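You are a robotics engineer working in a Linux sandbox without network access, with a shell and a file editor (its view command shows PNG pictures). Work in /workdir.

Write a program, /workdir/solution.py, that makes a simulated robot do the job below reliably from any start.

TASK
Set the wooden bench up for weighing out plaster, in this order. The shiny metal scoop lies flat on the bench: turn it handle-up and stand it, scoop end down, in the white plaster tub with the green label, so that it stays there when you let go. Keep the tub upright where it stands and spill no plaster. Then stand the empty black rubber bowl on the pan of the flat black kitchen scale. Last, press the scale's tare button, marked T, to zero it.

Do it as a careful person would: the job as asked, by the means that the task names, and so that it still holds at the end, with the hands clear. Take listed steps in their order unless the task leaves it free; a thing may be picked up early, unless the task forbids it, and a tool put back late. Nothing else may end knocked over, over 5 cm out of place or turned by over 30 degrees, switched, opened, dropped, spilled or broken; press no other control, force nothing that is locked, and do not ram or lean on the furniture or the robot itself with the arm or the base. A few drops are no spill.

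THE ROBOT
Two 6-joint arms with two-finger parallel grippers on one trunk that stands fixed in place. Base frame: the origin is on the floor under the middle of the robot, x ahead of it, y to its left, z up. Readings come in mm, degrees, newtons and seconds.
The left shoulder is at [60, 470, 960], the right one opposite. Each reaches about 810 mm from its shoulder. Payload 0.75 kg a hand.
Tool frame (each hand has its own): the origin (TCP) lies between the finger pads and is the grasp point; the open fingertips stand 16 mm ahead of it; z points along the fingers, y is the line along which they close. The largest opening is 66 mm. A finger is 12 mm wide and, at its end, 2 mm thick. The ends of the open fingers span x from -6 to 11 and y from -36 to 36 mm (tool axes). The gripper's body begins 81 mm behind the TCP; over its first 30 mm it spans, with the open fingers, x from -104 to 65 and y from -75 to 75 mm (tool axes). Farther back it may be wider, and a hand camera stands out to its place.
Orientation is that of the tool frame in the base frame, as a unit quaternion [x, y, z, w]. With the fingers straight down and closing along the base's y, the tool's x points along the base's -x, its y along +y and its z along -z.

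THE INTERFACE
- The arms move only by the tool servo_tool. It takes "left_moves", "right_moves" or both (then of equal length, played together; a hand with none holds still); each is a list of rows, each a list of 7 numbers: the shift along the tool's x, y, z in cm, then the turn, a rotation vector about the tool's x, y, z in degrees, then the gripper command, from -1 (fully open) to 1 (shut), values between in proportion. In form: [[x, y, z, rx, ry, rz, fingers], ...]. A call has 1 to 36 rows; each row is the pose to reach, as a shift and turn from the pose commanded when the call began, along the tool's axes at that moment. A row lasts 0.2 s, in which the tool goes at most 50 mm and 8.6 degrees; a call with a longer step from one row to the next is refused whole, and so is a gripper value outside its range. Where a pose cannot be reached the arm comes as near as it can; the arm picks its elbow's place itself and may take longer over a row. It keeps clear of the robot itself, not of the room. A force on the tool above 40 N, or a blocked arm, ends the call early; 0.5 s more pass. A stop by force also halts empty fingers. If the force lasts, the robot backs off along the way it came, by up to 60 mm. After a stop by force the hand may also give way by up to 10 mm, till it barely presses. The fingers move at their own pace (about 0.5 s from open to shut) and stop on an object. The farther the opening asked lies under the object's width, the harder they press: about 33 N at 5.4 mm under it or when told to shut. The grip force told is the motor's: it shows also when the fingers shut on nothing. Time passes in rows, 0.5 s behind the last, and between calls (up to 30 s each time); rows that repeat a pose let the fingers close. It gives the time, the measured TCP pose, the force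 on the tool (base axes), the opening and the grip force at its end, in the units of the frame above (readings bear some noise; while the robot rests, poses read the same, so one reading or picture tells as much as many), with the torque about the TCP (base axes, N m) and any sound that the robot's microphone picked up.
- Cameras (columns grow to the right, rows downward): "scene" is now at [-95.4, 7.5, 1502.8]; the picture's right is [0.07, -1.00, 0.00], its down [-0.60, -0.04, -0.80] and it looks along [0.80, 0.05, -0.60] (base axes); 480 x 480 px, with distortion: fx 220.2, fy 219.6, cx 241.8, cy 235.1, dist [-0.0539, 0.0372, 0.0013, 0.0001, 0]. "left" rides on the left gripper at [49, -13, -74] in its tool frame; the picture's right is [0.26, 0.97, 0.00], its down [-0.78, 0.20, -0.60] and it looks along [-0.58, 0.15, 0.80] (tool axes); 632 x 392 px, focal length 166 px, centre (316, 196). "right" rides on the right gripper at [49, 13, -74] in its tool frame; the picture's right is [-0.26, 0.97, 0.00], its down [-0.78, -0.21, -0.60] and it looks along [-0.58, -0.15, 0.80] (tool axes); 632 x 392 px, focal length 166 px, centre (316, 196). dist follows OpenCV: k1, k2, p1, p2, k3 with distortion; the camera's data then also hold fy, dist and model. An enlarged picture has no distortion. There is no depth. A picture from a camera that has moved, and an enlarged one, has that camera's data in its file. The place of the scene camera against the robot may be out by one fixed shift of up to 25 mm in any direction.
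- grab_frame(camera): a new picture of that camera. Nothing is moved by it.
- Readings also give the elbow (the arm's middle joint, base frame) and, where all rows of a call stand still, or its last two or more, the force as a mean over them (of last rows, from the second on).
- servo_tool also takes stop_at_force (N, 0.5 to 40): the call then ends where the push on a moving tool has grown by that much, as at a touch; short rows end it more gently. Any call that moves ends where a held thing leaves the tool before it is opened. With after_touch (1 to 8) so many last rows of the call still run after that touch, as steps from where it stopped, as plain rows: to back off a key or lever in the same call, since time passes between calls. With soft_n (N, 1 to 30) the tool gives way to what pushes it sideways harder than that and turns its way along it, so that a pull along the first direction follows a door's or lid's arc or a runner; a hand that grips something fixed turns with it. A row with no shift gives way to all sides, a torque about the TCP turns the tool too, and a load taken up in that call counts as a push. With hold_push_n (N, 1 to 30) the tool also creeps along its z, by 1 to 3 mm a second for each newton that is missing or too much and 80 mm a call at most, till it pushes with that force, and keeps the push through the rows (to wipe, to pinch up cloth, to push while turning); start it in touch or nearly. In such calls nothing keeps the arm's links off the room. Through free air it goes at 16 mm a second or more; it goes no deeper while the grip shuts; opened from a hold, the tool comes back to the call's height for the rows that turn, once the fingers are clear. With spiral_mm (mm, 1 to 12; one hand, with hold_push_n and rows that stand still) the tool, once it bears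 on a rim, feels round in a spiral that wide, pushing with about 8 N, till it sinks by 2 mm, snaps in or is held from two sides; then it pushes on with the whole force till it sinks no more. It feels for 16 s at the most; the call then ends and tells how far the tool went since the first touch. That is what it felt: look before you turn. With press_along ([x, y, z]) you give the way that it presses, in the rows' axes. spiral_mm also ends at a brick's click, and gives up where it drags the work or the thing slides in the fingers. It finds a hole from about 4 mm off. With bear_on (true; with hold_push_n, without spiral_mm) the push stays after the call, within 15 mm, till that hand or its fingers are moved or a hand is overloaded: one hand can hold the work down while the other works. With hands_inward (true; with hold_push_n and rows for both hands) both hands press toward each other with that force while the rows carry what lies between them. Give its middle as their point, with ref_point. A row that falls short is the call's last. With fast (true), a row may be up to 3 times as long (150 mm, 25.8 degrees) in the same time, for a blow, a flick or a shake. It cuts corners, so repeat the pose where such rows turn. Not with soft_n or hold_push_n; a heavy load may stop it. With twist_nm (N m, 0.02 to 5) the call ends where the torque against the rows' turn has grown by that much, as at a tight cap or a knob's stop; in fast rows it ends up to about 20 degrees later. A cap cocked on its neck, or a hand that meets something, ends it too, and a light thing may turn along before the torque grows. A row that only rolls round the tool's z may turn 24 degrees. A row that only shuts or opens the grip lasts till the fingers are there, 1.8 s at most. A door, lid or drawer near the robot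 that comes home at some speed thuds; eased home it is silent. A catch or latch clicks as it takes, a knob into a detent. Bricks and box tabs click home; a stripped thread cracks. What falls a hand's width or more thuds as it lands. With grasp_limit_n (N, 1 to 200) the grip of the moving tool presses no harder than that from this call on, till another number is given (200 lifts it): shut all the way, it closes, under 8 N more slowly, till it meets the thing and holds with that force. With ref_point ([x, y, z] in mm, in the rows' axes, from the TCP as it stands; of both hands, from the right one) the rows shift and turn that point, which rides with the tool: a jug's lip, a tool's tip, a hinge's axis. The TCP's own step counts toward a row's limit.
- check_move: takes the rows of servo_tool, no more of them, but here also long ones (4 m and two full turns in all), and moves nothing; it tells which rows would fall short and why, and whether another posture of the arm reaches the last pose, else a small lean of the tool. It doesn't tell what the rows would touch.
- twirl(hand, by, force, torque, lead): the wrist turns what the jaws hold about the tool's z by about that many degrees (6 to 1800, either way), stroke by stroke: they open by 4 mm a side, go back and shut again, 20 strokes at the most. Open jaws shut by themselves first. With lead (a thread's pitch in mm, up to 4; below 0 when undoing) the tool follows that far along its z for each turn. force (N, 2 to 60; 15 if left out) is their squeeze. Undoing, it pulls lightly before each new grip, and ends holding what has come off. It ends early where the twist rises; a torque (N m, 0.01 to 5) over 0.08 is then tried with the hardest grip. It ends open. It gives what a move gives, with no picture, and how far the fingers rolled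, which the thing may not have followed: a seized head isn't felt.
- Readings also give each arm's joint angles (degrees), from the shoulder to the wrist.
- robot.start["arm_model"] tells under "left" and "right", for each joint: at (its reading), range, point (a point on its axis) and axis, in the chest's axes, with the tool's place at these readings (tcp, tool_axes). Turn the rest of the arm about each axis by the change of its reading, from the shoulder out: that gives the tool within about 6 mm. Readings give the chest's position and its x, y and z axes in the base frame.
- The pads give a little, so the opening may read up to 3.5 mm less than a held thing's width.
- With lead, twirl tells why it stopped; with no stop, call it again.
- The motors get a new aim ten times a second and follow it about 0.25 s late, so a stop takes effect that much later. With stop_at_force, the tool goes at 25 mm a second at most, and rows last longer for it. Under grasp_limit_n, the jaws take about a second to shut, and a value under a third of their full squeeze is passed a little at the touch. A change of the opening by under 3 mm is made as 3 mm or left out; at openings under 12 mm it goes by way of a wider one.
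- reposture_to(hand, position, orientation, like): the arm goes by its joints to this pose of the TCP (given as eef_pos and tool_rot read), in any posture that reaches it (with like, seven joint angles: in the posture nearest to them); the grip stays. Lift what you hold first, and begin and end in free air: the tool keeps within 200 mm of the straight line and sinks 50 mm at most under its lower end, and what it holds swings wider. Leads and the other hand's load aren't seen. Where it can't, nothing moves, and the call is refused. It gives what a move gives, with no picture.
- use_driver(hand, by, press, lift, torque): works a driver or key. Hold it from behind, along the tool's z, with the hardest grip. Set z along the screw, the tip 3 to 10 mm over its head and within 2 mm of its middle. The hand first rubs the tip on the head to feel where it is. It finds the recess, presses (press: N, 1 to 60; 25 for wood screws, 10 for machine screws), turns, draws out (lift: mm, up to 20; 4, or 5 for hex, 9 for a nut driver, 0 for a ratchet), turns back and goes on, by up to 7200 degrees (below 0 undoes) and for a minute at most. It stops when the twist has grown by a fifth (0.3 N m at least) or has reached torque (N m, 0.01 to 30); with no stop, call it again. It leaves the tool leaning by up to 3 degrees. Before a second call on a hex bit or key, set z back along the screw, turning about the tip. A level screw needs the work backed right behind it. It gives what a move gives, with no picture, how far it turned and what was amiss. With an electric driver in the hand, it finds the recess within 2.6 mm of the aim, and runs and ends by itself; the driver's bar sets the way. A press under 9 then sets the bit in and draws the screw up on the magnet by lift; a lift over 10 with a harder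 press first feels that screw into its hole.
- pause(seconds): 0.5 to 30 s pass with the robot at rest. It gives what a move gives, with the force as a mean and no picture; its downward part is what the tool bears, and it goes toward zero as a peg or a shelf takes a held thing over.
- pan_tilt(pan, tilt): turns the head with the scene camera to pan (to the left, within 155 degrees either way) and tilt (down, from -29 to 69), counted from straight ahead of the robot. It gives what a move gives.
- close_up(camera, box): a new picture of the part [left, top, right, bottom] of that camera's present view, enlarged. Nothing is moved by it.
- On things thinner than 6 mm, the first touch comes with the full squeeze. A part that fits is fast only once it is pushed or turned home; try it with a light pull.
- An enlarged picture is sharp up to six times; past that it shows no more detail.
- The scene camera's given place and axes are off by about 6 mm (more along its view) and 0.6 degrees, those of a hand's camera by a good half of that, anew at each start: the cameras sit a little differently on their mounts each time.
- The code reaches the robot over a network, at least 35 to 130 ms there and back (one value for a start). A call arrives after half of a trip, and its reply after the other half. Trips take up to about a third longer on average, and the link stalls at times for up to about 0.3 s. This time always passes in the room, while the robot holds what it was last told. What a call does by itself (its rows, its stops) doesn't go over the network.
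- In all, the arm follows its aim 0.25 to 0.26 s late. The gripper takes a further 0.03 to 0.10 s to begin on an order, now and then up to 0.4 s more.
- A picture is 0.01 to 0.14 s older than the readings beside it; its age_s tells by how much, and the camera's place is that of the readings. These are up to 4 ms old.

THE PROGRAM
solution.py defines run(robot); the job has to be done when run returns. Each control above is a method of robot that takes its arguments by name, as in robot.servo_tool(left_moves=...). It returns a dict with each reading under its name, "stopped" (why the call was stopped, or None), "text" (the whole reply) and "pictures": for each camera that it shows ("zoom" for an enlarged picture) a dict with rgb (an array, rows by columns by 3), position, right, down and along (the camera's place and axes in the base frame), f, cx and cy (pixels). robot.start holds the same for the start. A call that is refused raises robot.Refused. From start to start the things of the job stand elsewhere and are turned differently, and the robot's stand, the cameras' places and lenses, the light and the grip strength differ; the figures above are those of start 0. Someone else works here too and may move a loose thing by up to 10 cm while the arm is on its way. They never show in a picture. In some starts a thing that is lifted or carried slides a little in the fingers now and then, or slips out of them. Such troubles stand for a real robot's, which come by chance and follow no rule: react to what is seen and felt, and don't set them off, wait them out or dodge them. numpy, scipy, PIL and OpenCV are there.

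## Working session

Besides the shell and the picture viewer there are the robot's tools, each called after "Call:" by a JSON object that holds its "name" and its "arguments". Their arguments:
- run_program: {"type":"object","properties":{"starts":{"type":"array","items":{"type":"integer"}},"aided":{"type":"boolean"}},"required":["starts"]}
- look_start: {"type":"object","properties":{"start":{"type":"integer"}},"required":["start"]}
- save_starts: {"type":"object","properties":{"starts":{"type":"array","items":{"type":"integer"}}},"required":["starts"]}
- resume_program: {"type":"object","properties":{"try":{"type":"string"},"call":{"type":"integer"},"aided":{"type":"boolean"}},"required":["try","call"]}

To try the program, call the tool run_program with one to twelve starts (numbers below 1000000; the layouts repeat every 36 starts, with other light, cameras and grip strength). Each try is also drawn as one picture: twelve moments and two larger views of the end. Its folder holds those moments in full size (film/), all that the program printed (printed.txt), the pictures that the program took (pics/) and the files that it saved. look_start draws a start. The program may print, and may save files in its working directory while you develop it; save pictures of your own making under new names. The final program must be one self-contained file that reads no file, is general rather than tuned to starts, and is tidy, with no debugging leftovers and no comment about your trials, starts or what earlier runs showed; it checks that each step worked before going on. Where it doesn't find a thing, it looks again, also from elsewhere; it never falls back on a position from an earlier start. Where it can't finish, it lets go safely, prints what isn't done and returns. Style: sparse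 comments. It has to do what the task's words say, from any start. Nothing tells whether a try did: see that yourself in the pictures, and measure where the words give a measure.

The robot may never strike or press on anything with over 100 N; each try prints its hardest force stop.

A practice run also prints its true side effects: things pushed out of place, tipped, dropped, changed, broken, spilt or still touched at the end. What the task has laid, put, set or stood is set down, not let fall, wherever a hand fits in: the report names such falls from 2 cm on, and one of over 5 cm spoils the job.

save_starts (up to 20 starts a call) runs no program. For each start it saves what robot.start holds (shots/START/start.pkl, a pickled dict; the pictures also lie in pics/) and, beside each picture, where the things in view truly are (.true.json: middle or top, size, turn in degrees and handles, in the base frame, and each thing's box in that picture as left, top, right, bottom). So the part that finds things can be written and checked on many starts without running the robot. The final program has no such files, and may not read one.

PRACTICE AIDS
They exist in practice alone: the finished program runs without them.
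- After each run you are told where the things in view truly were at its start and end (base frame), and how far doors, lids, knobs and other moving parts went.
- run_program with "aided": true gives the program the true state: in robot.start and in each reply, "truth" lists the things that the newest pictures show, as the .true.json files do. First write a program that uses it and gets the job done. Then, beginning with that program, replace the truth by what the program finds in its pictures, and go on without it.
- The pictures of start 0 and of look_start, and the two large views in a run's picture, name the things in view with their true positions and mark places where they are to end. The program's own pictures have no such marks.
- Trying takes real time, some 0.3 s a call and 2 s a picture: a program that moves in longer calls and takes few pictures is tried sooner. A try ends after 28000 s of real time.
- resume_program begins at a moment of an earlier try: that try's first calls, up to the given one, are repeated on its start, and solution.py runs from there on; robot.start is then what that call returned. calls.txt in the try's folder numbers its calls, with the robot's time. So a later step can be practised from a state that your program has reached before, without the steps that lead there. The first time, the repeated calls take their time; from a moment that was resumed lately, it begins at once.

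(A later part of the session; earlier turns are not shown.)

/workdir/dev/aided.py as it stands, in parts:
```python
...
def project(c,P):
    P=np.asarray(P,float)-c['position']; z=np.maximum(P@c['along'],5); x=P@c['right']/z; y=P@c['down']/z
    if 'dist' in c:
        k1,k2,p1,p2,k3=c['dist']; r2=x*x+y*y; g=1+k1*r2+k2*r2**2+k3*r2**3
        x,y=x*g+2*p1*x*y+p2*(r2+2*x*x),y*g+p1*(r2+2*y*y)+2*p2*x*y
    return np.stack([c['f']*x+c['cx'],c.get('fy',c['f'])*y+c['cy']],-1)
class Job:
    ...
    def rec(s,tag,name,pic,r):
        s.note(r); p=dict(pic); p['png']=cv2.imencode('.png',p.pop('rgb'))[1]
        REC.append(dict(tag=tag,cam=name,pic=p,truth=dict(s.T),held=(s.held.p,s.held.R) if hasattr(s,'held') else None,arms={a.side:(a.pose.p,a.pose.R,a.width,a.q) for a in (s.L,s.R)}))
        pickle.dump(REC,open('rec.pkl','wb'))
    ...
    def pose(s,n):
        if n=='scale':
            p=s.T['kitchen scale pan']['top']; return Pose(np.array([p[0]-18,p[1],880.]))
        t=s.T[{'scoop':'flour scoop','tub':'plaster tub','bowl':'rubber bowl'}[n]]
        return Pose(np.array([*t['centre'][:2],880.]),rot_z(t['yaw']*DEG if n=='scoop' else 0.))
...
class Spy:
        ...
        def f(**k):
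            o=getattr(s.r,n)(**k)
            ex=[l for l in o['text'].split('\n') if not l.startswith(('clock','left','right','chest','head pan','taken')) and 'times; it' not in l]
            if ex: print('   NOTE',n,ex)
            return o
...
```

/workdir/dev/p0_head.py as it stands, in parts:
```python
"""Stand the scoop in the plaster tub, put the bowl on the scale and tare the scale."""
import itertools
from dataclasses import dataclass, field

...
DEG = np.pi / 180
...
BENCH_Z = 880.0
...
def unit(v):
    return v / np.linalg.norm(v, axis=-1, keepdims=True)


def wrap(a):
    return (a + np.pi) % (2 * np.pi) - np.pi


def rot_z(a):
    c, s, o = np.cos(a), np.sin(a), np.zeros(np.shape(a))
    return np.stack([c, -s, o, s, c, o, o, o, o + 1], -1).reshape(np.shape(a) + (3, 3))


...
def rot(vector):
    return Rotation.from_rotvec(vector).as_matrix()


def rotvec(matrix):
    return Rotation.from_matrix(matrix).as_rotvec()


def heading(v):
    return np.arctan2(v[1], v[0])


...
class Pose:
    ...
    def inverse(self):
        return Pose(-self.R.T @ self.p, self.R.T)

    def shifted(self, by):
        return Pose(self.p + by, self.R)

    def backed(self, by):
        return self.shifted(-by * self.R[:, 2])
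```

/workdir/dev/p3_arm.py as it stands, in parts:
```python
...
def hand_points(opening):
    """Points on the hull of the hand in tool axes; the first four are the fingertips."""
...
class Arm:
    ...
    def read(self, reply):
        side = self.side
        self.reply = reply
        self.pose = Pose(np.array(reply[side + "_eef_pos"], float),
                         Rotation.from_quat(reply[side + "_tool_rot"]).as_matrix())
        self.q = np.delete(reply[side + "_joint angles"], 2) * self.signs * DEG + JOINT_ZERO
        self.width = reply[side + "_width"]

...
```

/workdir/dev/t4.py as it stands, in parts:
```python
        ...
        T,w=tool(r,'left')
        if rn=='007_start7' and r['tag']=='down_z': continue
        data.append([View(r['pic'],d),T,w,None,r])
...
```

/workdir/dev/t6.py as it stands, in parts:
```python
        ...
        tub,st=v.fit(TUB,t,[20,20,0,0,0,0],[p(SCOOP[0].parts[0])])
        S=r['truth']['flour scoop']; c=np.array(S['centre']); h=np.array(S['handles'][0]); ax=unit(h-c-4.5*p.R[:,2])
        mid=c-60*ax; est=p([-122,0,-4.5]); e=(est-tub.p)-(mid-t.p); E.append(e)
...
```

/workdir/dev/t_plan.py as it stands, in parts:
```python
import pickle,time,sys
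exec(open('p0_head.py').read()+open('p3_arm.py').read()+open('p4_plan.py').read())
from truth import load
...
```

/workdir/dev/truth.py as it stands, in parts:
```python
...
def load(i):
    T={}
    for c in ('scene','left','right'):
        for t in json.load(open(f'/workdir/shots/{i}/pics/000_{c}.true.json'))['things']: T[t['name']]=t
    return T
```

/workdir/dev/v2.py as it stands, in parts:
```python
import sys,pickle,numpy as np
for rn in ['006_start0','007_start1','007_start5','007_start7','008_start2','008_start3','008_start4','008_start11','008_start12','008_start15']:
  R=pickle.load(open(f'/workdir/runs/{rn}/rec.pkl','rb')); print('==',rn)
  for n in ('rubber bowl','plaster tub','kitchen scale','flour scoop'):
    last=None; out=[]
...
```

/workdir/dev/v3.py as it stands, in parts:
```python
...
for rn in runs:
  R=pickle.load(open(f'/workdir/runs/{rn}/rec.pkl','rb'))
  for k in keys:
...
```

View /workdir/m.png

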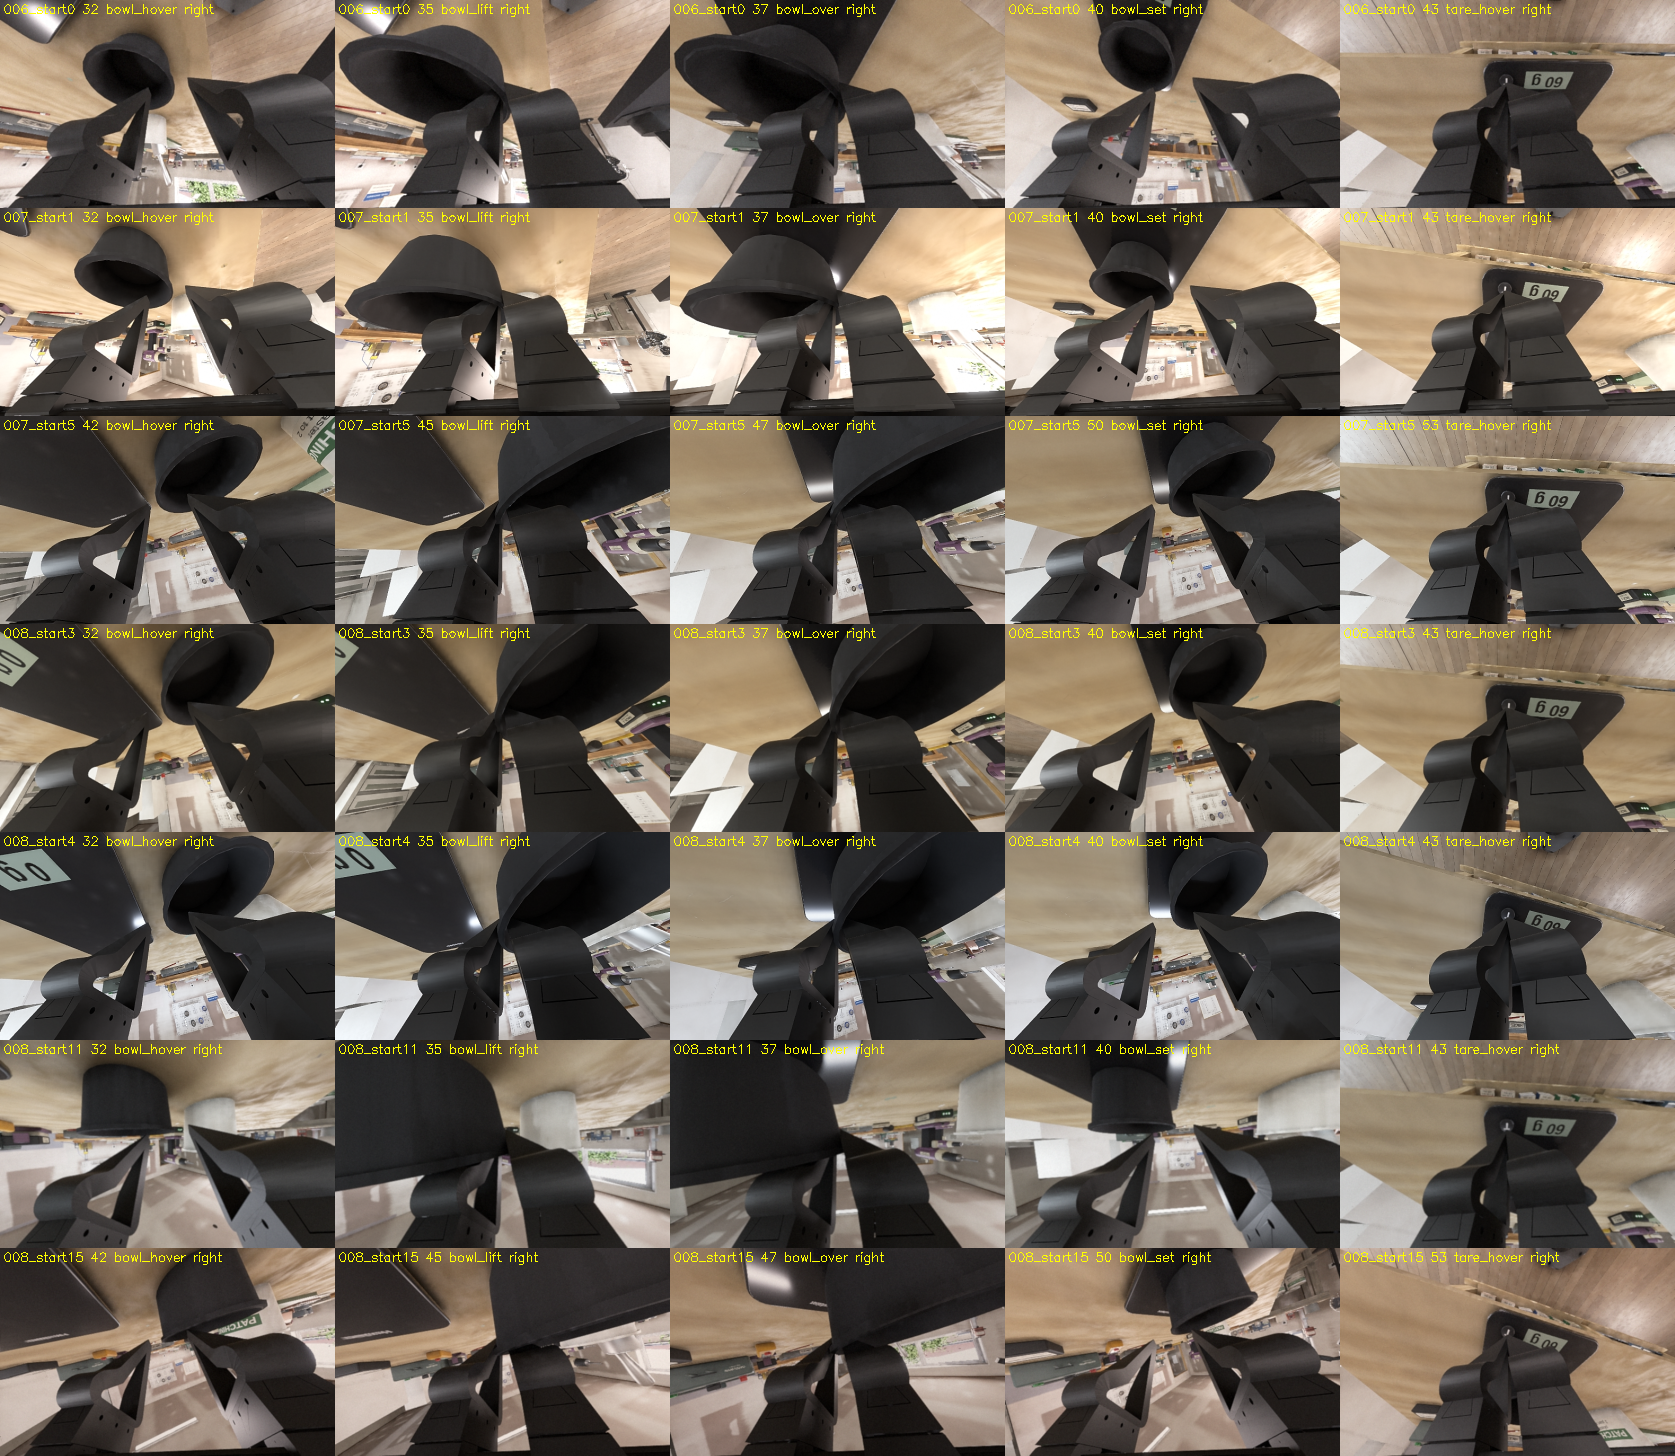

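```bash
cd /workdir/dev; python3 - <<'E'
s=open('p0_head.py').read()
s=s.replace("from dataclasses import dataclass, field","from dataclasses import dataclass, field, replace")
s=s.replace('''    def backed(self, by):
        return self.shifted(-by * self.R[:, 2])
''','''    def backed(self, by):
        return self.shifted(-by * self.R[:, 2])

    def level(self):
        return Pose(self.p, rot_z(heading(self.R[:, 0])))

    def apart(self, other):
        return np.linalg.norm(self.p - other.p)

    def angle_to(self, other):
        return np.linalg.norm(rotvec(self.R.T @ other.R))
''')
open('p0_head.py','w').write(s)
E
cat > p1_things.py <<'E'
# ---------------------------------------------------------------- the things

TUB_HEIGHT, BOWL_HEIGHT, RIM_RADIUS, SCALE_HEIGHT = 101.0, 60.0, 63.0, 18.0
PAN = np.array([18.0, 0.0, SCALE_HEIGHT])
DISPLAY = np.array([-86.0, 0.0, SCALE_HEIGHT])
BUTTON = np.array([-86.0, -55.0, SCALE_HEIGHT + 3])


@dataclass
class Shape:
    """An outline of convex parts, and how its inside differs from what is seen around it."""
    parts: list
    greyer: float = 0.0
    lighter: float = 0.0
    newer: float = 0.0
    unlike: float = 0.0
    weight: float = 1.0


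def rings(*profile):
    """Circles (radius, z) about the z axis."""
    a = (np.arange(28) + 0.5) * 2 * np.pi / 28
    return np.vstack([np.stack([r * np.cos(a), r * np.sin(a), z + 0 * a], -1) for r, z in profile])


def trough(sections, steps):
    """Points round U-shaped cross-sections (x, half width, rim, bottom), from rim to rim."""
    a = np.linspace(0, np.pi, steps)
    return np.vstack([np.stack([x + 0 * a, w * np.sign(np.cos(a)) * np.abs(np.cos(a)) ** 0.85,
                                rim + (bottom - rim) * np.abs(np.sin(a)) ** 0.85], -1)
                      for x, w, rim, bottom in sections])


def slab(length, width, corner, *levels):
    points = rings(*((corner, z) for z in levels))
    return points + np.sign(points) * [length / 2 - corner, width / 2 - corner, 0]


# The scoop's origin is on its handle's axis; x runs to the handle's end, z to the open side.
SCOOP_SECTIONS = ((-42, 35, 12, -21), (-110, 36, 14, -24), (-135, 35, 8, -25), (-155, 28, -2, -24),
                  (-166, 14, -11, -21), (-171, 3, -16, -18))
SCOOP_TIP = np.array([-171.0, 0.0, -17.0])
SCOOP_BODY = trough(SCOOP_SECTIONS, 13)
SCOOP_HANDLE = [np.roll(rings(*profile), 1, axis=1) for profile in
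                (((7, -42), (7, -12)), ((7, -12), (9, 15), (9.5, 35), (7.5, 44), (2, 47)))]
SCOOP_HULL = np.vstack([trough(SCOOP_SECTIONS, 4), [47, 0, 0]])
TUB_PARTS = [rings((54.5, 0), (60.5, 96)), rings((RIM_RADIUS, 96), (RIM_RADIUS, TUB_HEIGHT))]
BOWL_PARTS = [rings((55, 0), (59.5, 55)), rings((RIM_RADIUS, 55), (RIM_RADIUS, BOWL_HEIGHT))]
BOWL_HULL = rings((55, 0), (RIM_RADIUS, BOWL_HEIGHT))[::2]

# The scoop's outer walls mirror the bench, so with its open side up only the rim shows well.
SCOOP = [Shape([trough(SCOOP_SECTIONS, 2), *SCOOP_HANDLE], greyer=0.8, unlike=0.4)]
SCOOP_UPTURNED = [Shape([SCOOP_BODY, *SCOOP_HANDLE], greyer=0.8, unlike=0.4)]
SCOOP_ALOFT = [Shape([SCOOP_BODY, *SCOOP_HANDLE], newer=1.0, unlike=0.2)]
TUB = [Shape(TUB_PARTS, greyer=1.0, lighter=0.6)]
BOWL = [Shape(BOWL_PARTS, lighter=-0.8)]
BOWL_ON_BLACK = [Shape(BOWL_PARTS, lighter=-0.8, unlike=0.7), Shape([rings((56, BOWL_HEIGHT))], lighter=-2.0)]
SCALE = [Shape([slab(219, 170, 20, 10, SCALE_HEIGHT)], greyer=0.8, lighter=-0.4),
         Shape([DISPLAY + slab(24.5, 60.5, 0.1, 0)], lighter=1.0, weight=0.5)]


@dataclass
class Lie:
    """A way for a thing to lie on the bench: its look, its origin's height and how it may be turned."""
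    look: list
    height: float = 0.0
    turns: int = 1
    roll: float = 0.0
    rocking: float = 0.0
    sure: float = 0.45

    def at(self, x, y, yaw):
        return Pose(np.array([x, y, BENCH_Z + self.height]), rot_z(yaw) @ rot([self.roll, 0, 0]))


LIES = {"tub": [Lie(TUB)], "bowl": [Lie(BOWL)], "scale": [Lie(SCALE, turns=24)],
        "scoop": [Lie(SCOOP, 25.0, 24, 0.0, 8.0, 0.4), Lie(SCOOP_UPTURNED, 14.0, 24, np.pi, 6.0, 0.35)]}


E
cat > p2_vision.py <<'E'
# ---------------------------------------------------------------- vision

def tone_map(rgb):
    """Greyness (wood has the least), lightness and redness, in steps that tell things apart."""
    red, green, blue = np.log(cv2.GaussianBlur(rgb.astype(np.float32), None, 0.6) + 12).transpose(2, 0, 1)
    return np.dstack([(blue - green) / 0.13, (red + green + blue) / 1.5, (red - green) / 0.13])


@dataclass
class View:
    """One picture, in which things are found by the contrast across their outlines."""
    picture: dict
    camera: Pose
    hidden: list
    before: "View" = None
    maps: dict = field(default_factory=dict)

    def behind(self, parts):
        return replace(self, hidden=self.hidden + list(parts))

    def aligned(self, seen, pose):
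        """The view with its camera moved so that what was seen lies at the pose."""
        move = pose @ seen.inverse()
        return replace(self, camera=move @ self.camera, hidden=[move(part) for part in self.hidden])

    def project(self, points):
        local = (points - self.camera.p) @ self.camera.R
        xy = local[..., :2] / np.maximum(local[..., 2:], 5)
        if "dist" in self.picture:
            k1, k2 = self.picture["dist"][:2]
            r2 = (xy ** 2).sum(-1, keepdims=True)
            xy = xy * (1 + k1 * r2 + k2 * r2 ** 2)
        return xy * self.picture["f"] + [self.picture["cx"], self.picture["cy"]]

    def box(self, points):
        size, uv = np.array(self.picture["rgb"].shape[1::-1]), self.project(points)
        low = np.clip(uv.min(0), 0, size - 20)
        return [int(v) for v in (*low, *np.clip(uv.max(0), low + 20, size))]

    def shows(self, points):
        uv = self.project(points)
        within = (uv > 2) & (uv < np.array(self.picture["rgb"].shape[1::-1]) - 3)
        return within.all(-1) & ~self.covered(points, self.hidden)

    def covered(self, points, parts):
        """Which of the points lie, in the picture, within any of the convex parts."""
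        uv, within = self.project(points), np.zeros(len(points), bool)
        for part in parts:
            corners = cv2.convexHull(self.project(part).astype(np.float32))[:, 0]
            sides, spokes = np.roll(corners, -1, 0) - corners, uv[:, None] - corners
            within |= (sides[:, 0] * spokes[..., 1] >= sides[:, 1] * spokes[..., 0]).all(1)
        return within

    def tones(self, points, blur):
        """Greyness, lightness and newness at these points, smoothed over blur mm."""
        if not self.maps:
            tones = tone_map(self.picture["rgb"])
            change = np.zeros_like(tones)
            if self.before is not None:
                change = cv2.GaussianBlur(tones - tone_map(self.before.picture["rgb"]), None, 0.8)
                change -= np.median(change, axis=(0, 1))
            self.maps["sharp"] = np.dstack([tones[..., :2], 2 * np.tanh((change ** 2).sum(-1))])
        depth = (points.reshape(-1, 3)[::7].mean(0) - self.camera.p) @ self.camera.R[:, 2]
        level = int(np.clip(round(2 * np.log2(blur * self.picture["f"] / max(depth, 60))), -2, 8))
        if level not in self.maps:
            self.maps[level] = cv2.GaussianBlur(self.maps["sharp"], None, 2 ** (level / 2))
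        uv = self.project(points).astype(np.float32).reshape(-1, points.shape[-2], 2)
        tones = cv2.remap(self.maps[level], uv, None, cv2.INTER_LINEAR, borderMode=cv2.BORDER_REPLICATE)
        return tones.reshape(points.shape)

    def outline(self, shape, pose, count):
        """Visible points on the outline and their outward directions in the thing's axes, and their share."""
        eye, placed, loops = pose.inverse()(self.camera.p), [pose(part) for part in shape.parts], []
        for part, uv in zip(shape.parts, map(self.project, placed)):
            order = cv2.convexHull(uv.astype(np.float32), returnPoints=False)[:, 0]
            corners = part[np.append(order, order[0])]
            lengths = np.linalg.norm(np.diff(unit(corners - eye), axis=0), axis=1)
            loops.append((corners, np.append(0, np.cumsum(lengths))))
        spacing, points, out = sum(marks[-1] for _, marks in loops) / count, [], []
        for corners, marks in loops:
            at = np.arange(spacing / 2, marks[-1], spacing)
            points.append(np.stack([np.interp(at, marks, column) for column in corners.T], -1))
            out.append(unit(np.cross(np.diff(corners, axis=0)[np.searchsorted(marks, at) - 1], points[-1] - eye)))
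        points, out = np.vstack(points), np.vstack(out)
        beside = pose(points + 1.5 * out)
        free = ~self.covered(beside, placed)
        seen = free & self.shows(beside)
        return points[seen], out[seen], seen.sum() / max(free.sum(), 1)

    def contrast(self, look, pose, reach=2.5, shifts=np.zeros((1, 3)), turns=np.eye(3), count=150):
        """How well the outline matches, up to 1, with the pose shifted and turned in its own axes."""
        p, R = pose(shifts)[:, None], (pose.R @ turns).swapaxes(-1, -2)
        score, weight = np.zeros(len(shifts)), 0.0
        for shape in look:
            points, out, share = self.outline(shape, pose, count * shape.weight)
            if len(points):
                inside, outside = (self.tones(p + (points + s * reach * out) @ R, 0.6 * reach) for s in (-1, 1))
                step = inside - outside
                match = (1 - shape.unlike) * np.tanh(step @ [shape.greyer, shape.lighter, shape.newer])
                match += shape.unlike * np.tanh(2 * np.abs(step[..., 1]))
                score += shape.weight * share * match.mean(-1)
                weight += shape.weight * share
        return score / max(weight, 0.3)


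def fit(views, look, pose, spread, coarse=8.0):
    """Score and pose of the best match near the pose; spread is in mm and degrees, in the thing's axes."""
    random = np.random.default_rng(0)
    spread = np.multiply(spread, [1, 1, 1, DEG, DEG, DEG])
    mean, scatter, now = np.zeros(6), np.eye(6), pose
    for reach in np.clip(np.geomspace(1.4 * coarse, 1.2, 14), 1.5, coarse):
        tries = random.multivariate_normal(mean, scatter, 400)
        turns = rot(mean[3:] * spread[3:]).T @ rot(tries[:, 3:] * spread[3:])
        shifts = ((tries - mean) * spread)[:, :3] @ pose.R.T @ now.R
        merit = np.mean([view.contrast(look, now, reach, shifts, turns) for view in views], 0)
        best = tries[np.argsort(merit - 0.02 * np.log1p(tries ** 2).sum(1))[-32:]]
        mean, scatter = best.mean(0), 0.3 * scatter + 0.9 * np.cov(best.T)
        now = pose @ Pose(mean[:3] * spread[:3], rot(mean[3:] * spread[3:]))
    return np.mean([view.contrast(look, now) for view in views]), now


def settle(view, lie, near, within, loose=False):
    """Fit a thing that lies near a pose. A hand's camera is loose: off in height and tilt as well."""
    tilt = 3.0 if loose else 0.0
    spread = [within, within, 2 * tilt, max(tilt, lie.rocking), tilt, 7.0 if lie.turns > 1 else 0.0]
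    return fit([view], lie.look, lie.at(*near.p[:2], heading(near.R[:, 0])), spread, max(6.0, within / 2))


def search(view, lie, low, high, loose=False):
    """Score and pose of the best match for a thing lying anywhere between two corners on the bench."""
    grid = np.array([(x, y, 0.0) for x in range(-55, 60, 10) for y in range(-55, 60, 10)])
    xs, ys = (np.arange(a + 60, b + 1, 120) for a, b in zip(low[:2], high[:2]))
    found = []
    for x, y, turn in itertools.product(xs, ys, range(lie.turns)):
        pose = lie.at(x, y, 2 * np.pi * turn / lie.turns)
        scores = view.contrast(lie.look, pose, 8.0, grid @ pose.R, count=60)
        found.append((scores.max(), pose.shifted(grid[scores.argmax()])))
    leads = []
    for _, pose in sorted(found, key=lambda entry: -entry[0]):
        if len(leads) < 4 and all(pose.apart(lead) > 40 or pose.angle_to(lead) > 40 * DEG for lead in leads):
            leads.append(pose)
    return max((settle(view, lie, lead, 10.0, loose) for lead in leads), key=lambda entry: entry[0])


def shows_zero(view, scale):
    """Whether the display holds one digit before its unit, and that digit is a ring."""
    step = 0.25
    right, down = np.meshgrid(np.arange(-27, 27, step), np.arange(-10, 10, step))
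    light = view.tones(scale(DISPLAY + np.dstack([-down, -right, 0 * down])), 0.3)[..., 1]
    ink = np.percentile(light, 85, axis=0) - light
    ink = np.maximum(ink, np.percentile(light, 85, axis=1, keepdims=True) - light)
    ink /= max(np.percentile(ink, 98), 0.2)
    stats = cv2.connectedComponentsWithStats((ink > 0.5).astype(np.uint8))[2][1:]
    glyphs = sorted(tuple(row[:4]) for row in stats if row[4] * step ** 2 > 6)
    if len(glyphs) != 2 or not 6 < glyphs[0][2] * step < 13:
        return False
    x, y, w, h = glyphs[0]
    waist = ink[y + 2 * h // 5:y + 3 * h // 5, x:x + w].mean(0)
    return min(waist[:w // 3].max(), waist[-w // 3:].max()) > waist[w // 2] + 0.3


E
cat > lib.py <<'E'
import pickle,sys,time,glob,os
for _f in ('p0_head','p1_things','p2_vision','p3_arm','p4_plan'):
    try: exec(open(f'/workdir/dev/{_f}.py').read())
    except Exception as e: print('skip',_f,e)
np.set_printoptions(precision=1,suppress=True,linewidth=200)
RUNS=['006_start0','007_start1','007_start5','007_start7','008_start2','008_start3','008_start4','008_start11','008_start12','008_start15']
def recs(rn,*tags):
    for r in pickle.load(open(f'/workdir/runs/{rn}/rec.pkl','rb')):
        if not tags or r['tag'] in tags or r['tag']+':'+r['cam'] in tags:
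            r['pic']['rgb']=cv2.imdecode(r['pic']['png'],1); r['run']=rn
            yield r
def mk(pic,hidden=(),before=None,shift=0):
    return View(pic,Pose(np.add(pic['position'],shift),np.array([pic[a] for a in('right','down','along')],float).T),list(hidden),before)
def tpose(r,n):
    T=r['truth'] if 'truth' in r else r
    if n=='scale': p=T['kitchen scale pan']['top']; return Pose(np.array([p[0]-18,p[1],880.]))
    t=T[{'scoop':'flour scoop','tub':'plaster tub','bowl':'rubber bowl'}[n]]
    if n=='scoop':
        R=rot_z(t['yaw']*DEG); return Pose(np.array(t['handles'][0])-R@[3.5,0,0],R)
    return Pose(np.array([*t['centre'][:2],t['centre'][2]-(50 if n=='tub' else 30)]))
def draw(v,items,label='',crop=None,S=None,img=None):
    im=v.picture['rgb'][...,::-1].copy() if img is None else img; k=2; im=cv2.resize(im,None,fx=k,fy=k,interpolation=cv2.INTER_CUBIC); allp=[]
    for thing,pose,col in items:
        for sh in thing:
            P,N,_=v.outline(sh,pose,110*sh.weight)
            for u in v.project(pose(P)): cv2.circle(im,tuple(((u+.5)*k).astype(int)),2,col,-1); allp.append(u*k)
    if crop and allp:
        a=np.array(allp); c=(a.min(0)+a.max(0))/2; h=max(20,(a.max(0)-a.min(0)).max()/2*crop)
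        M=np.array([[1,0,h-c[0]],[0,1,h-c[1]]]); im=cv2.warpAffine(im,M,(int(2*h),int(2*h)))
    if S: im=cv2.resize(im,(int(S*im.shape[1]/im.shape[0]),S),interpolation=cv2.INTER_AREA)
    cv2.putText(im,label,(3,13),0,0.42,(0,255,255),1); return im
def sheet(ims,cols,out='/workdir/m.png'):
    H=max(i.shape[0] for i in ims); W=max(i.shape[1] for i in ims)
    rows=(len(ims)+cols-1)//cols; M=np.zeros((rows*H,cols*W,3),np.uint8)
    for k,i in enumerate(ims): M[k//cols*H:k//cols*H+i.shape[0],k%cols*W:k%cols*W+i.shape[1]]=i
    cv2.imwrite(out,M)
def fing(pose,w):
    hp=hand_points(w)[:12]; return [pose(np.vstack([f,f*[1,0,1]+[0,np.sign(f[0,1])*w/2,0]])) for f in (hp[0::2],hp[1::2])]
def tool(r,side): a=r['arms'][side]; return Pose(a[0],a[1]),a[2]
E
mv p4_plan.py p4_old.py; touch p4_plan.py
cat > t7.py <<'E'
exec(open('/workdir/dev/lib.py').read())
for rn in RUNS[int(sys.argv[1])::2]:
  for r in recs(rn,'survey_z',*(['end_z'] if rn=='008_start12' else [])):
    v=mk(r['pic']); line=rn; 
    for n in LIES:
        for lie in LIES[n]:
            t0=time.time(); s,p=search(v,lie,(440,-540),(790,540)); t=tpose(r,n)
            line+=f" | {n} {s:.2f} {(p.p-t.p)[:2].round()} {wrap(heading(p.R[:,0])-heading(t.R[:,0]))/DEG:.0f}"
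            if n=='scoop':
                v2=v.behind([p(x) for x in [SCOOP_HULL*1.15]]); s2,p2=search(v2,lie,(440,-540),(790,540)); line+=f" next {s2:.2f}"
        if n!='scoop': v=v.behind([p(x) for x in LIES[n][0].look[0].parts[:1]])
    print(line,round(time.time()-t0,1),flush=True)
E
export OMP_NUM_THREADS=1 OPENBLAS_NUM_THREADS=1; python3 t7.py 0 & python3 t7.py 1; wait
```

```text
006_start0 | tub 0.79 [-3.  2.] 0 | bowl 0.72 [-6.  1.] 0 | scale 0.74 [-8. -0.] -0 | scoop 0.49 [  -1. -502.] -22 next 0.30 | scoop 0.42 [   7. -510.] -19 next 0.37 1.7
007_start1 | tub 0.73 [ 20. -13.] 0 | bowl 0.78 [ 22. -15.] 0 | scale 0.72 [ 22. -17.] 1 | scoop 0.46 [ 108. -380.] -37 next 0.22 | scoop 0.35 [  27. -610.] -34 next 0.32 1.7
007_start5 | tub 0.75 [19. 28.] 0 | bowl 0.78 [21. 26.] 0 | scale 0.69 [20. 25.] 1 | scoop 0.49 [ -26. -447.] -10 next 0.29 | scoop 0.43 [  -7. -451.] -4 next 0.49 1.6
007_start7 | tub 0.72 [ -7. -19.] 0 | bowl 0.73 [ -8. -19.] 0 | scale 0.68 [ -8. -16.] 1 | scoop 0.26 [  25. -597.] 150 next 0.21 | scoop 0.31 [ -56. -563.] -3 next 0.18 1.6
008_start2 | tub 0.74 [ 8. 18.] 0 | bowl 0.77 [10. 18.] 0 | scale 0.55 [12. 19.] 1 | scoop 0.49 [ -40. -549.] 114 next 0.19 | scoop 0.19 [  15. -675.] -111 next 0.51 1.6
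008_start3 | tub 0.80 [ 2. 16.] 0 | bowl 0.77 [ 3. 13.] 0 | scale 0.71 [-0. 11.] 0 | scoop 0.50 [  63. -564.] 110 next 0.35 | scoop 0.33 [  54. -711.] -146 next 0.33 1.6
008_start4 | tub 0.59 [ 10. -13.] 0 | bowl 0.78 [  7. -17.] 0 | scale 0.64 [  6. -20.] 0 | scoop 0.51 [ 119. -642.] -152 next 0.43 | scoop 0.45 [  -5. -621.] 16 next 0.35 1.6
008_start11 | tub 0.56 [ 6. -7.] 0 | bowl 0.82 [ 10. -11.] 0 | scale 0.73 [  5. -16.] 1 | scoop 0.51 [  40. -642.] -53 next 0.42 | scoop 0.63 [  30. -654.] -53 next 0.58 1.6
008_start12 | tub 0.63 [-25. -13.] 0 | bowl 0.60 [-25. -10.] 0 | scale 0.65 [-25.  -6.] 1 | scoop 0.36 [ -71. -455.] -62 next 0.17 | scoop 0.41 [ -78. -463.] -83 next 0.16 1.7
008_start15 | tub 0.58 [27. -5.] 0 | bowl 0.74 [ 22. -10.] 0 | scale 0.63 [ 14. -12.] 0 | scoop 0.59 [-111. -493.] -10 next 0.55 | scoop 0.41 [-237. -562.] 153 next 0.37 1.7
008_start12 | tub 0.67 [-24. -13.] 0 | bowl 0.66 [-27. -11.] 0 | scale 0.66 [-25.  -5.] 1 | scoop 0.45 [-68. -97.] -9 next 0.15 | scoop 0.28 [-132. -212.] -115 next 0.25 1.6
```

```bash
cd /workdir/dev && ls -la && cat p0_head.py p1_things.py
```

```text
total 152
drwxr-xr-x 2 agent agent  4096 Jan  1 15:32 .
drwxr-xr-x 7 agent agent  4096 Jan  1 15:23 ..
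-rw-r--r-- 1 agent agent  9252 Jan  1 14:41 aided.py
-rw-r--r-- 1 agent agent   769 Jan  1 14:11 an1.py
-rw-r--r-- 1 agent agent  1463 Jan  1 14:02 e1.py
-rw-r--r-- 1 agent agent  1798 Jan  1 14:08 e2.py
-rw-r--r-- 1 agent agent   460 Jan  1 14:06 g1.py
-rw-r--r-- 1 agent agent  2378 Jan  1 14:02 k0.py
-rw-r--r-- 1 agent agent   987 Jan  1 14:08 kin.py
-rw-r--r-- 1 agent agent  2540 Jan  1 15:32 lib.py
-rw-r--r-- 1 agent agent   675 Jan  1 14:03 mont.py
-rw-r--r-- 1 agent agent  2042 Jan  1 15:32 p0_head.py
-rw-r--r-- 1 agent agent  3429 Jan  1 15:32 p1_things.py
-rw-r--r-- 1 agent agent  8872 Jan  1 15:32 p2_vision.py
-rw-r--r-- 1 agent agent 10151 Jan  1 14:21 p3_arm.py
-rw-r--r-- 1 agent agent  7166 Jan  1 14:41 p4_old.py
-rw-r--r-- 1 agent agent     0 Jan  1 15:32 p4_plan.py
-rw-r--r-- 1 agent agent  1342 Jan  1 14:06 reach.py
-rw-r--r-- 1 agent agent   839 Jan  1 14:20 show.py
-rw-r--r-- 1 agent agent   619 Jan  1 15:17 t1.py
-rw-r--r-- 1 agent agent  2760 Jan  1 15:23 t2.py
-rw-r--r-- 1 agent agent  1437 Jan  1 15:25 t3.py
-rw-r--r-- 1 agent agent  1018 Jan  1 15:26 t4.py
-rw-r--r-- 1 agent agent  1117 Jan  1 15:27 t5.py
-rw-r--r-- 1 agent agent  1290 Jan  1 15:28 t6.py
-rw-r--r-- 1 agent agent   711 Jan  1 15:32 t7.py
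-rw-r--r-- 1 agent agent  1878 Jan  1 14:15 t_plan.py
-rw-r--r-- 1 agent agent   210 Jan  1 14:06 truth.py
-rw-r--r-- 1 agent agent   941 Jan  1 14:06 util.py
-rw-r--r-- 1 agent agent   802 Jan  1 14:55 v1.py
-rw-r--r-- 1 agent agent   690 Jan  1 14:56 v2.py
-rw-r--r-- 1 agent agent   795 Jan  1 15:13 v3.py
"""Stand the scoop in the plaster tub, put the bowl on the scale and tare the scale."""
import itertools
from dataclasses import dataclass, field, replace

import cv2
import numpy as np
from scipy.spatial.transform import Rotation

# Lengths are in mm, angles in radians.
DEG = np.pi / 180
UP = np.array([0.0, 0.0, 1.0])
BENCH_Z = 880.0


class Failed(Exception):
    """A step could not be done."""


def unit(v):
    return v / np.linalg.norm(v, axis=-1, keepdims=True)


def wrap(a):
    return (a + np.pi) % (2 * np.pi) - np.pi


def rot_z(a):
    c, s, o = np.cos(a), np.sin(a), np.zeros(np.shape(a))
    return np.stack([c, -s, o, s, c, o, o, o, o + 1], -1).reshape(np.shape(a) + (3, 3))


def rot_y(a):
    c, s, o = np.cos(a), np.sin(a), np.zeros(np.shape(a))
    return np.stack([c, o, s, o, o + 1, o, -s, o, c], -1).reshape(np.shape(a) + (3, 3))


def rot(vector):
    return Rotation.from_rotvec(vector).as_matrix()


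def rotvec(matrix):
    return Rotation.from_matrix(matrix).as_rotvec()


def heading(v):
    return np.arctan2(v[1], v[0])


def frame(y, z):
    return np.stack([np.cross(y, z), y, z], -1)


def pointing(yaw, tilt):
    """Tool axes with the fingers swung out from straight down by tilt, toward yaw."""
    return rot_z(yaw) @ rot_y(np.pi - tilt)


@dataclass
class Pose:
    p: np.ndarray
    R: np.ndarray = field(default_factory=lambda: np.eye(3))

    def __matmul__(self, other):
        return Pose(self.p + self.R @ other.p, self.R @ other.R)

    def __call__(self, points):
        return self.p + np.asarray(points, float) @ self.R.T

    def inverse(self):
        return Pose(-self.R.T @ self.p, self.R.T)

    def shifted(self, by):
        return Pose(self.p + by, self.R)

    def backed(self, by):
        return self.shifted(-by * self.R[:, 2])

    def level(self):
        return Pose(self.p, rot_z(heading(self.R[:, 0])))

    def apart(self, other):
        return np.linalg.norm(self.p - other.p)

    def angle_to(self, other):
        return np.linalg.norm(rotvec(self.R.T @ other.R))


# ---------------------------------------------------------------- the things

TUB_HEIGHT, BOWL_HEIGHT, RIM_RADIUS, SCALE_HEIGHT = 101.0, 60.0, 63.0, 18.0
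PAN = np.array([18.0, 0.0, SCALE_HEIGHT])
DISPLAY = np.array([-86.0, 0.0, SCALE_HEIGHT])
BUTTON = np.array([-86.0, -55.0, SCALE_HEIGHT + 3])


@dataclass
class Shape:
    """An outline of convex parts, and how its inside differs from what is seen around it."""
    parts: list
    greyer: float = 0.0
    lighter: float = 0.0
    newer: float = 0.0
    unlike: float = 0.0
    weight: float = 1.0


def rings(*profile):
    """Circles (radius, z) about the z axis."""
    a = (np.arange(28) + 0.5) * 2 * np.pi / 28
    return np.vstack([np.stack([r * np.cos(a), r * np.sin(a), z + 0 * a], -1) for r, z in profile])


def trough(sections, steps):
    """Points round U-shaped cross-sections (x, half width, rim, bottom), from rim to rim."""
    a = np.linspace(0, np.pi, steps)
    return np.vstack([np.stack([x + 0 * a, w * np.sign(np.cos(a)) * np.abs(np.cos(a)) ** 0.85,
                                rim + (bottom - rim) * np.abs(np.sin(a)) ** 0.85], -1)
                      for x, w, rim, bottom in sections])


def slab(length, width, corner, *levels):
    points = rings(*((corner, z) for z in levels))
    return points + np.sign(points) * [length / 2 - corner, width / 2 - corner, 0]


# The scoop's origin is on its handle's axis; x runs to the handle's end, z to the open side.
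SCOOP_SECTIONS = ((-42, 35, 12, -21), (-110, 36, 14, -24), (-135, 35, 8, -25), (-155, 28, -2, -24),
                  (-166, 14, -11, -21), (-171, 3, -16, -18))
SCOOP_TIP = np.array([-171.0, 0.0, -17.0])
SCOOP_BODY = trough(SCOOP_SECTIONS, 13)
SCOOP_HANDLE = [np.roll(rings(*profile), 1, axis=1) for profile in
                (((7, -42), (7, -12)), ((7, -12), (9, 15), (9.5, 35), (7.5, 44), (2, 47)))]
SCOOP_HULL = np.vstack([trough(SCOOP_SECTIONS, 4), [47, 0, 0]])
TUB_PARTS = [rings((54.5, 0), (60.5, 96)), rings((RIM_RADIUS, 96), (RIM_RADIUS, TUB_HEIGHT))]
BOWL_PARTS = [rings((55, 0), (59.5, 55)), rings((RIM_RADIUS, 55), (RIM_RADIUS, BOWL_HEIGHT))]
BOWL_HULL = rings((55, 0), (RIM_RADIUS, BOWL_HEIGHT))[::2]

# The scoop's outer walls mirror the bench, so with its open side up only the rim shows well.
SCOOP = [Shape([trough(SCOOP_SECTIONS, 2), *SCOOP_HANDLE], greyer=0.8, unlike=0.4)]
SCOOP_UPTURNED = [Shape([SCOOP_BODY, *SCOOP_HANDLE], greyer=0.8, unlike=0.4)]
SCOOP_ALOFT = [Shape([SCOOP_BODY, *SCOOP_HANDLE], newer=1.0, unlike=0.2)]
TUB = [Shape(TUB_PARTS, greyer=1.0, lighter=0.6)]
BOWL = [Shape(BOWL_PARTS, lighter=-0.8)]
BOWL_ON_BLACK = [Shape(BOWL_PARTS, lighter=-0.8, unlike=0.7), Shape([rings((56, BOWL_HEIGHT))], lighter=-2.0)]
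SCALE = [Shape([slab(219, 170, 20, 10, SCALE_HEIGHT)], greyer=0.8, lighter=-0.4),
         Shape([DISPLAY + slab(24.5, 60.5, 0.1, 0)], lighter=1.0, weight=0.5)]


@dataclass
class Lie:
    """A way for a thing to lie on the bench: its look, its origin's height and how it may be turned."""
    look: list
    height: float = 0.0
    turns: int = 1
    roll: float = 0.0
    rocking: float = 0.0
    sure: float = 0.45

    def at(self, x, y, yaw):
        return Pose(np.array([x, y, BENCH_Z + self.height]), rot_z(yaw) @ rot([self.roll, 0, 0]))


LIES = {"tub": [Lie(TUB)], "bowl": [Lie(BOWL)], "scale": [Lie(SCALE, turns=24)],
        "scoop": [Lie(SCOOP, 25.0, 24, 0.0, 8.0, 0.4), Lie(SCOOP_UPTURNED, 14.0, 24, np.pi, 6.0, 0.35)]}
```

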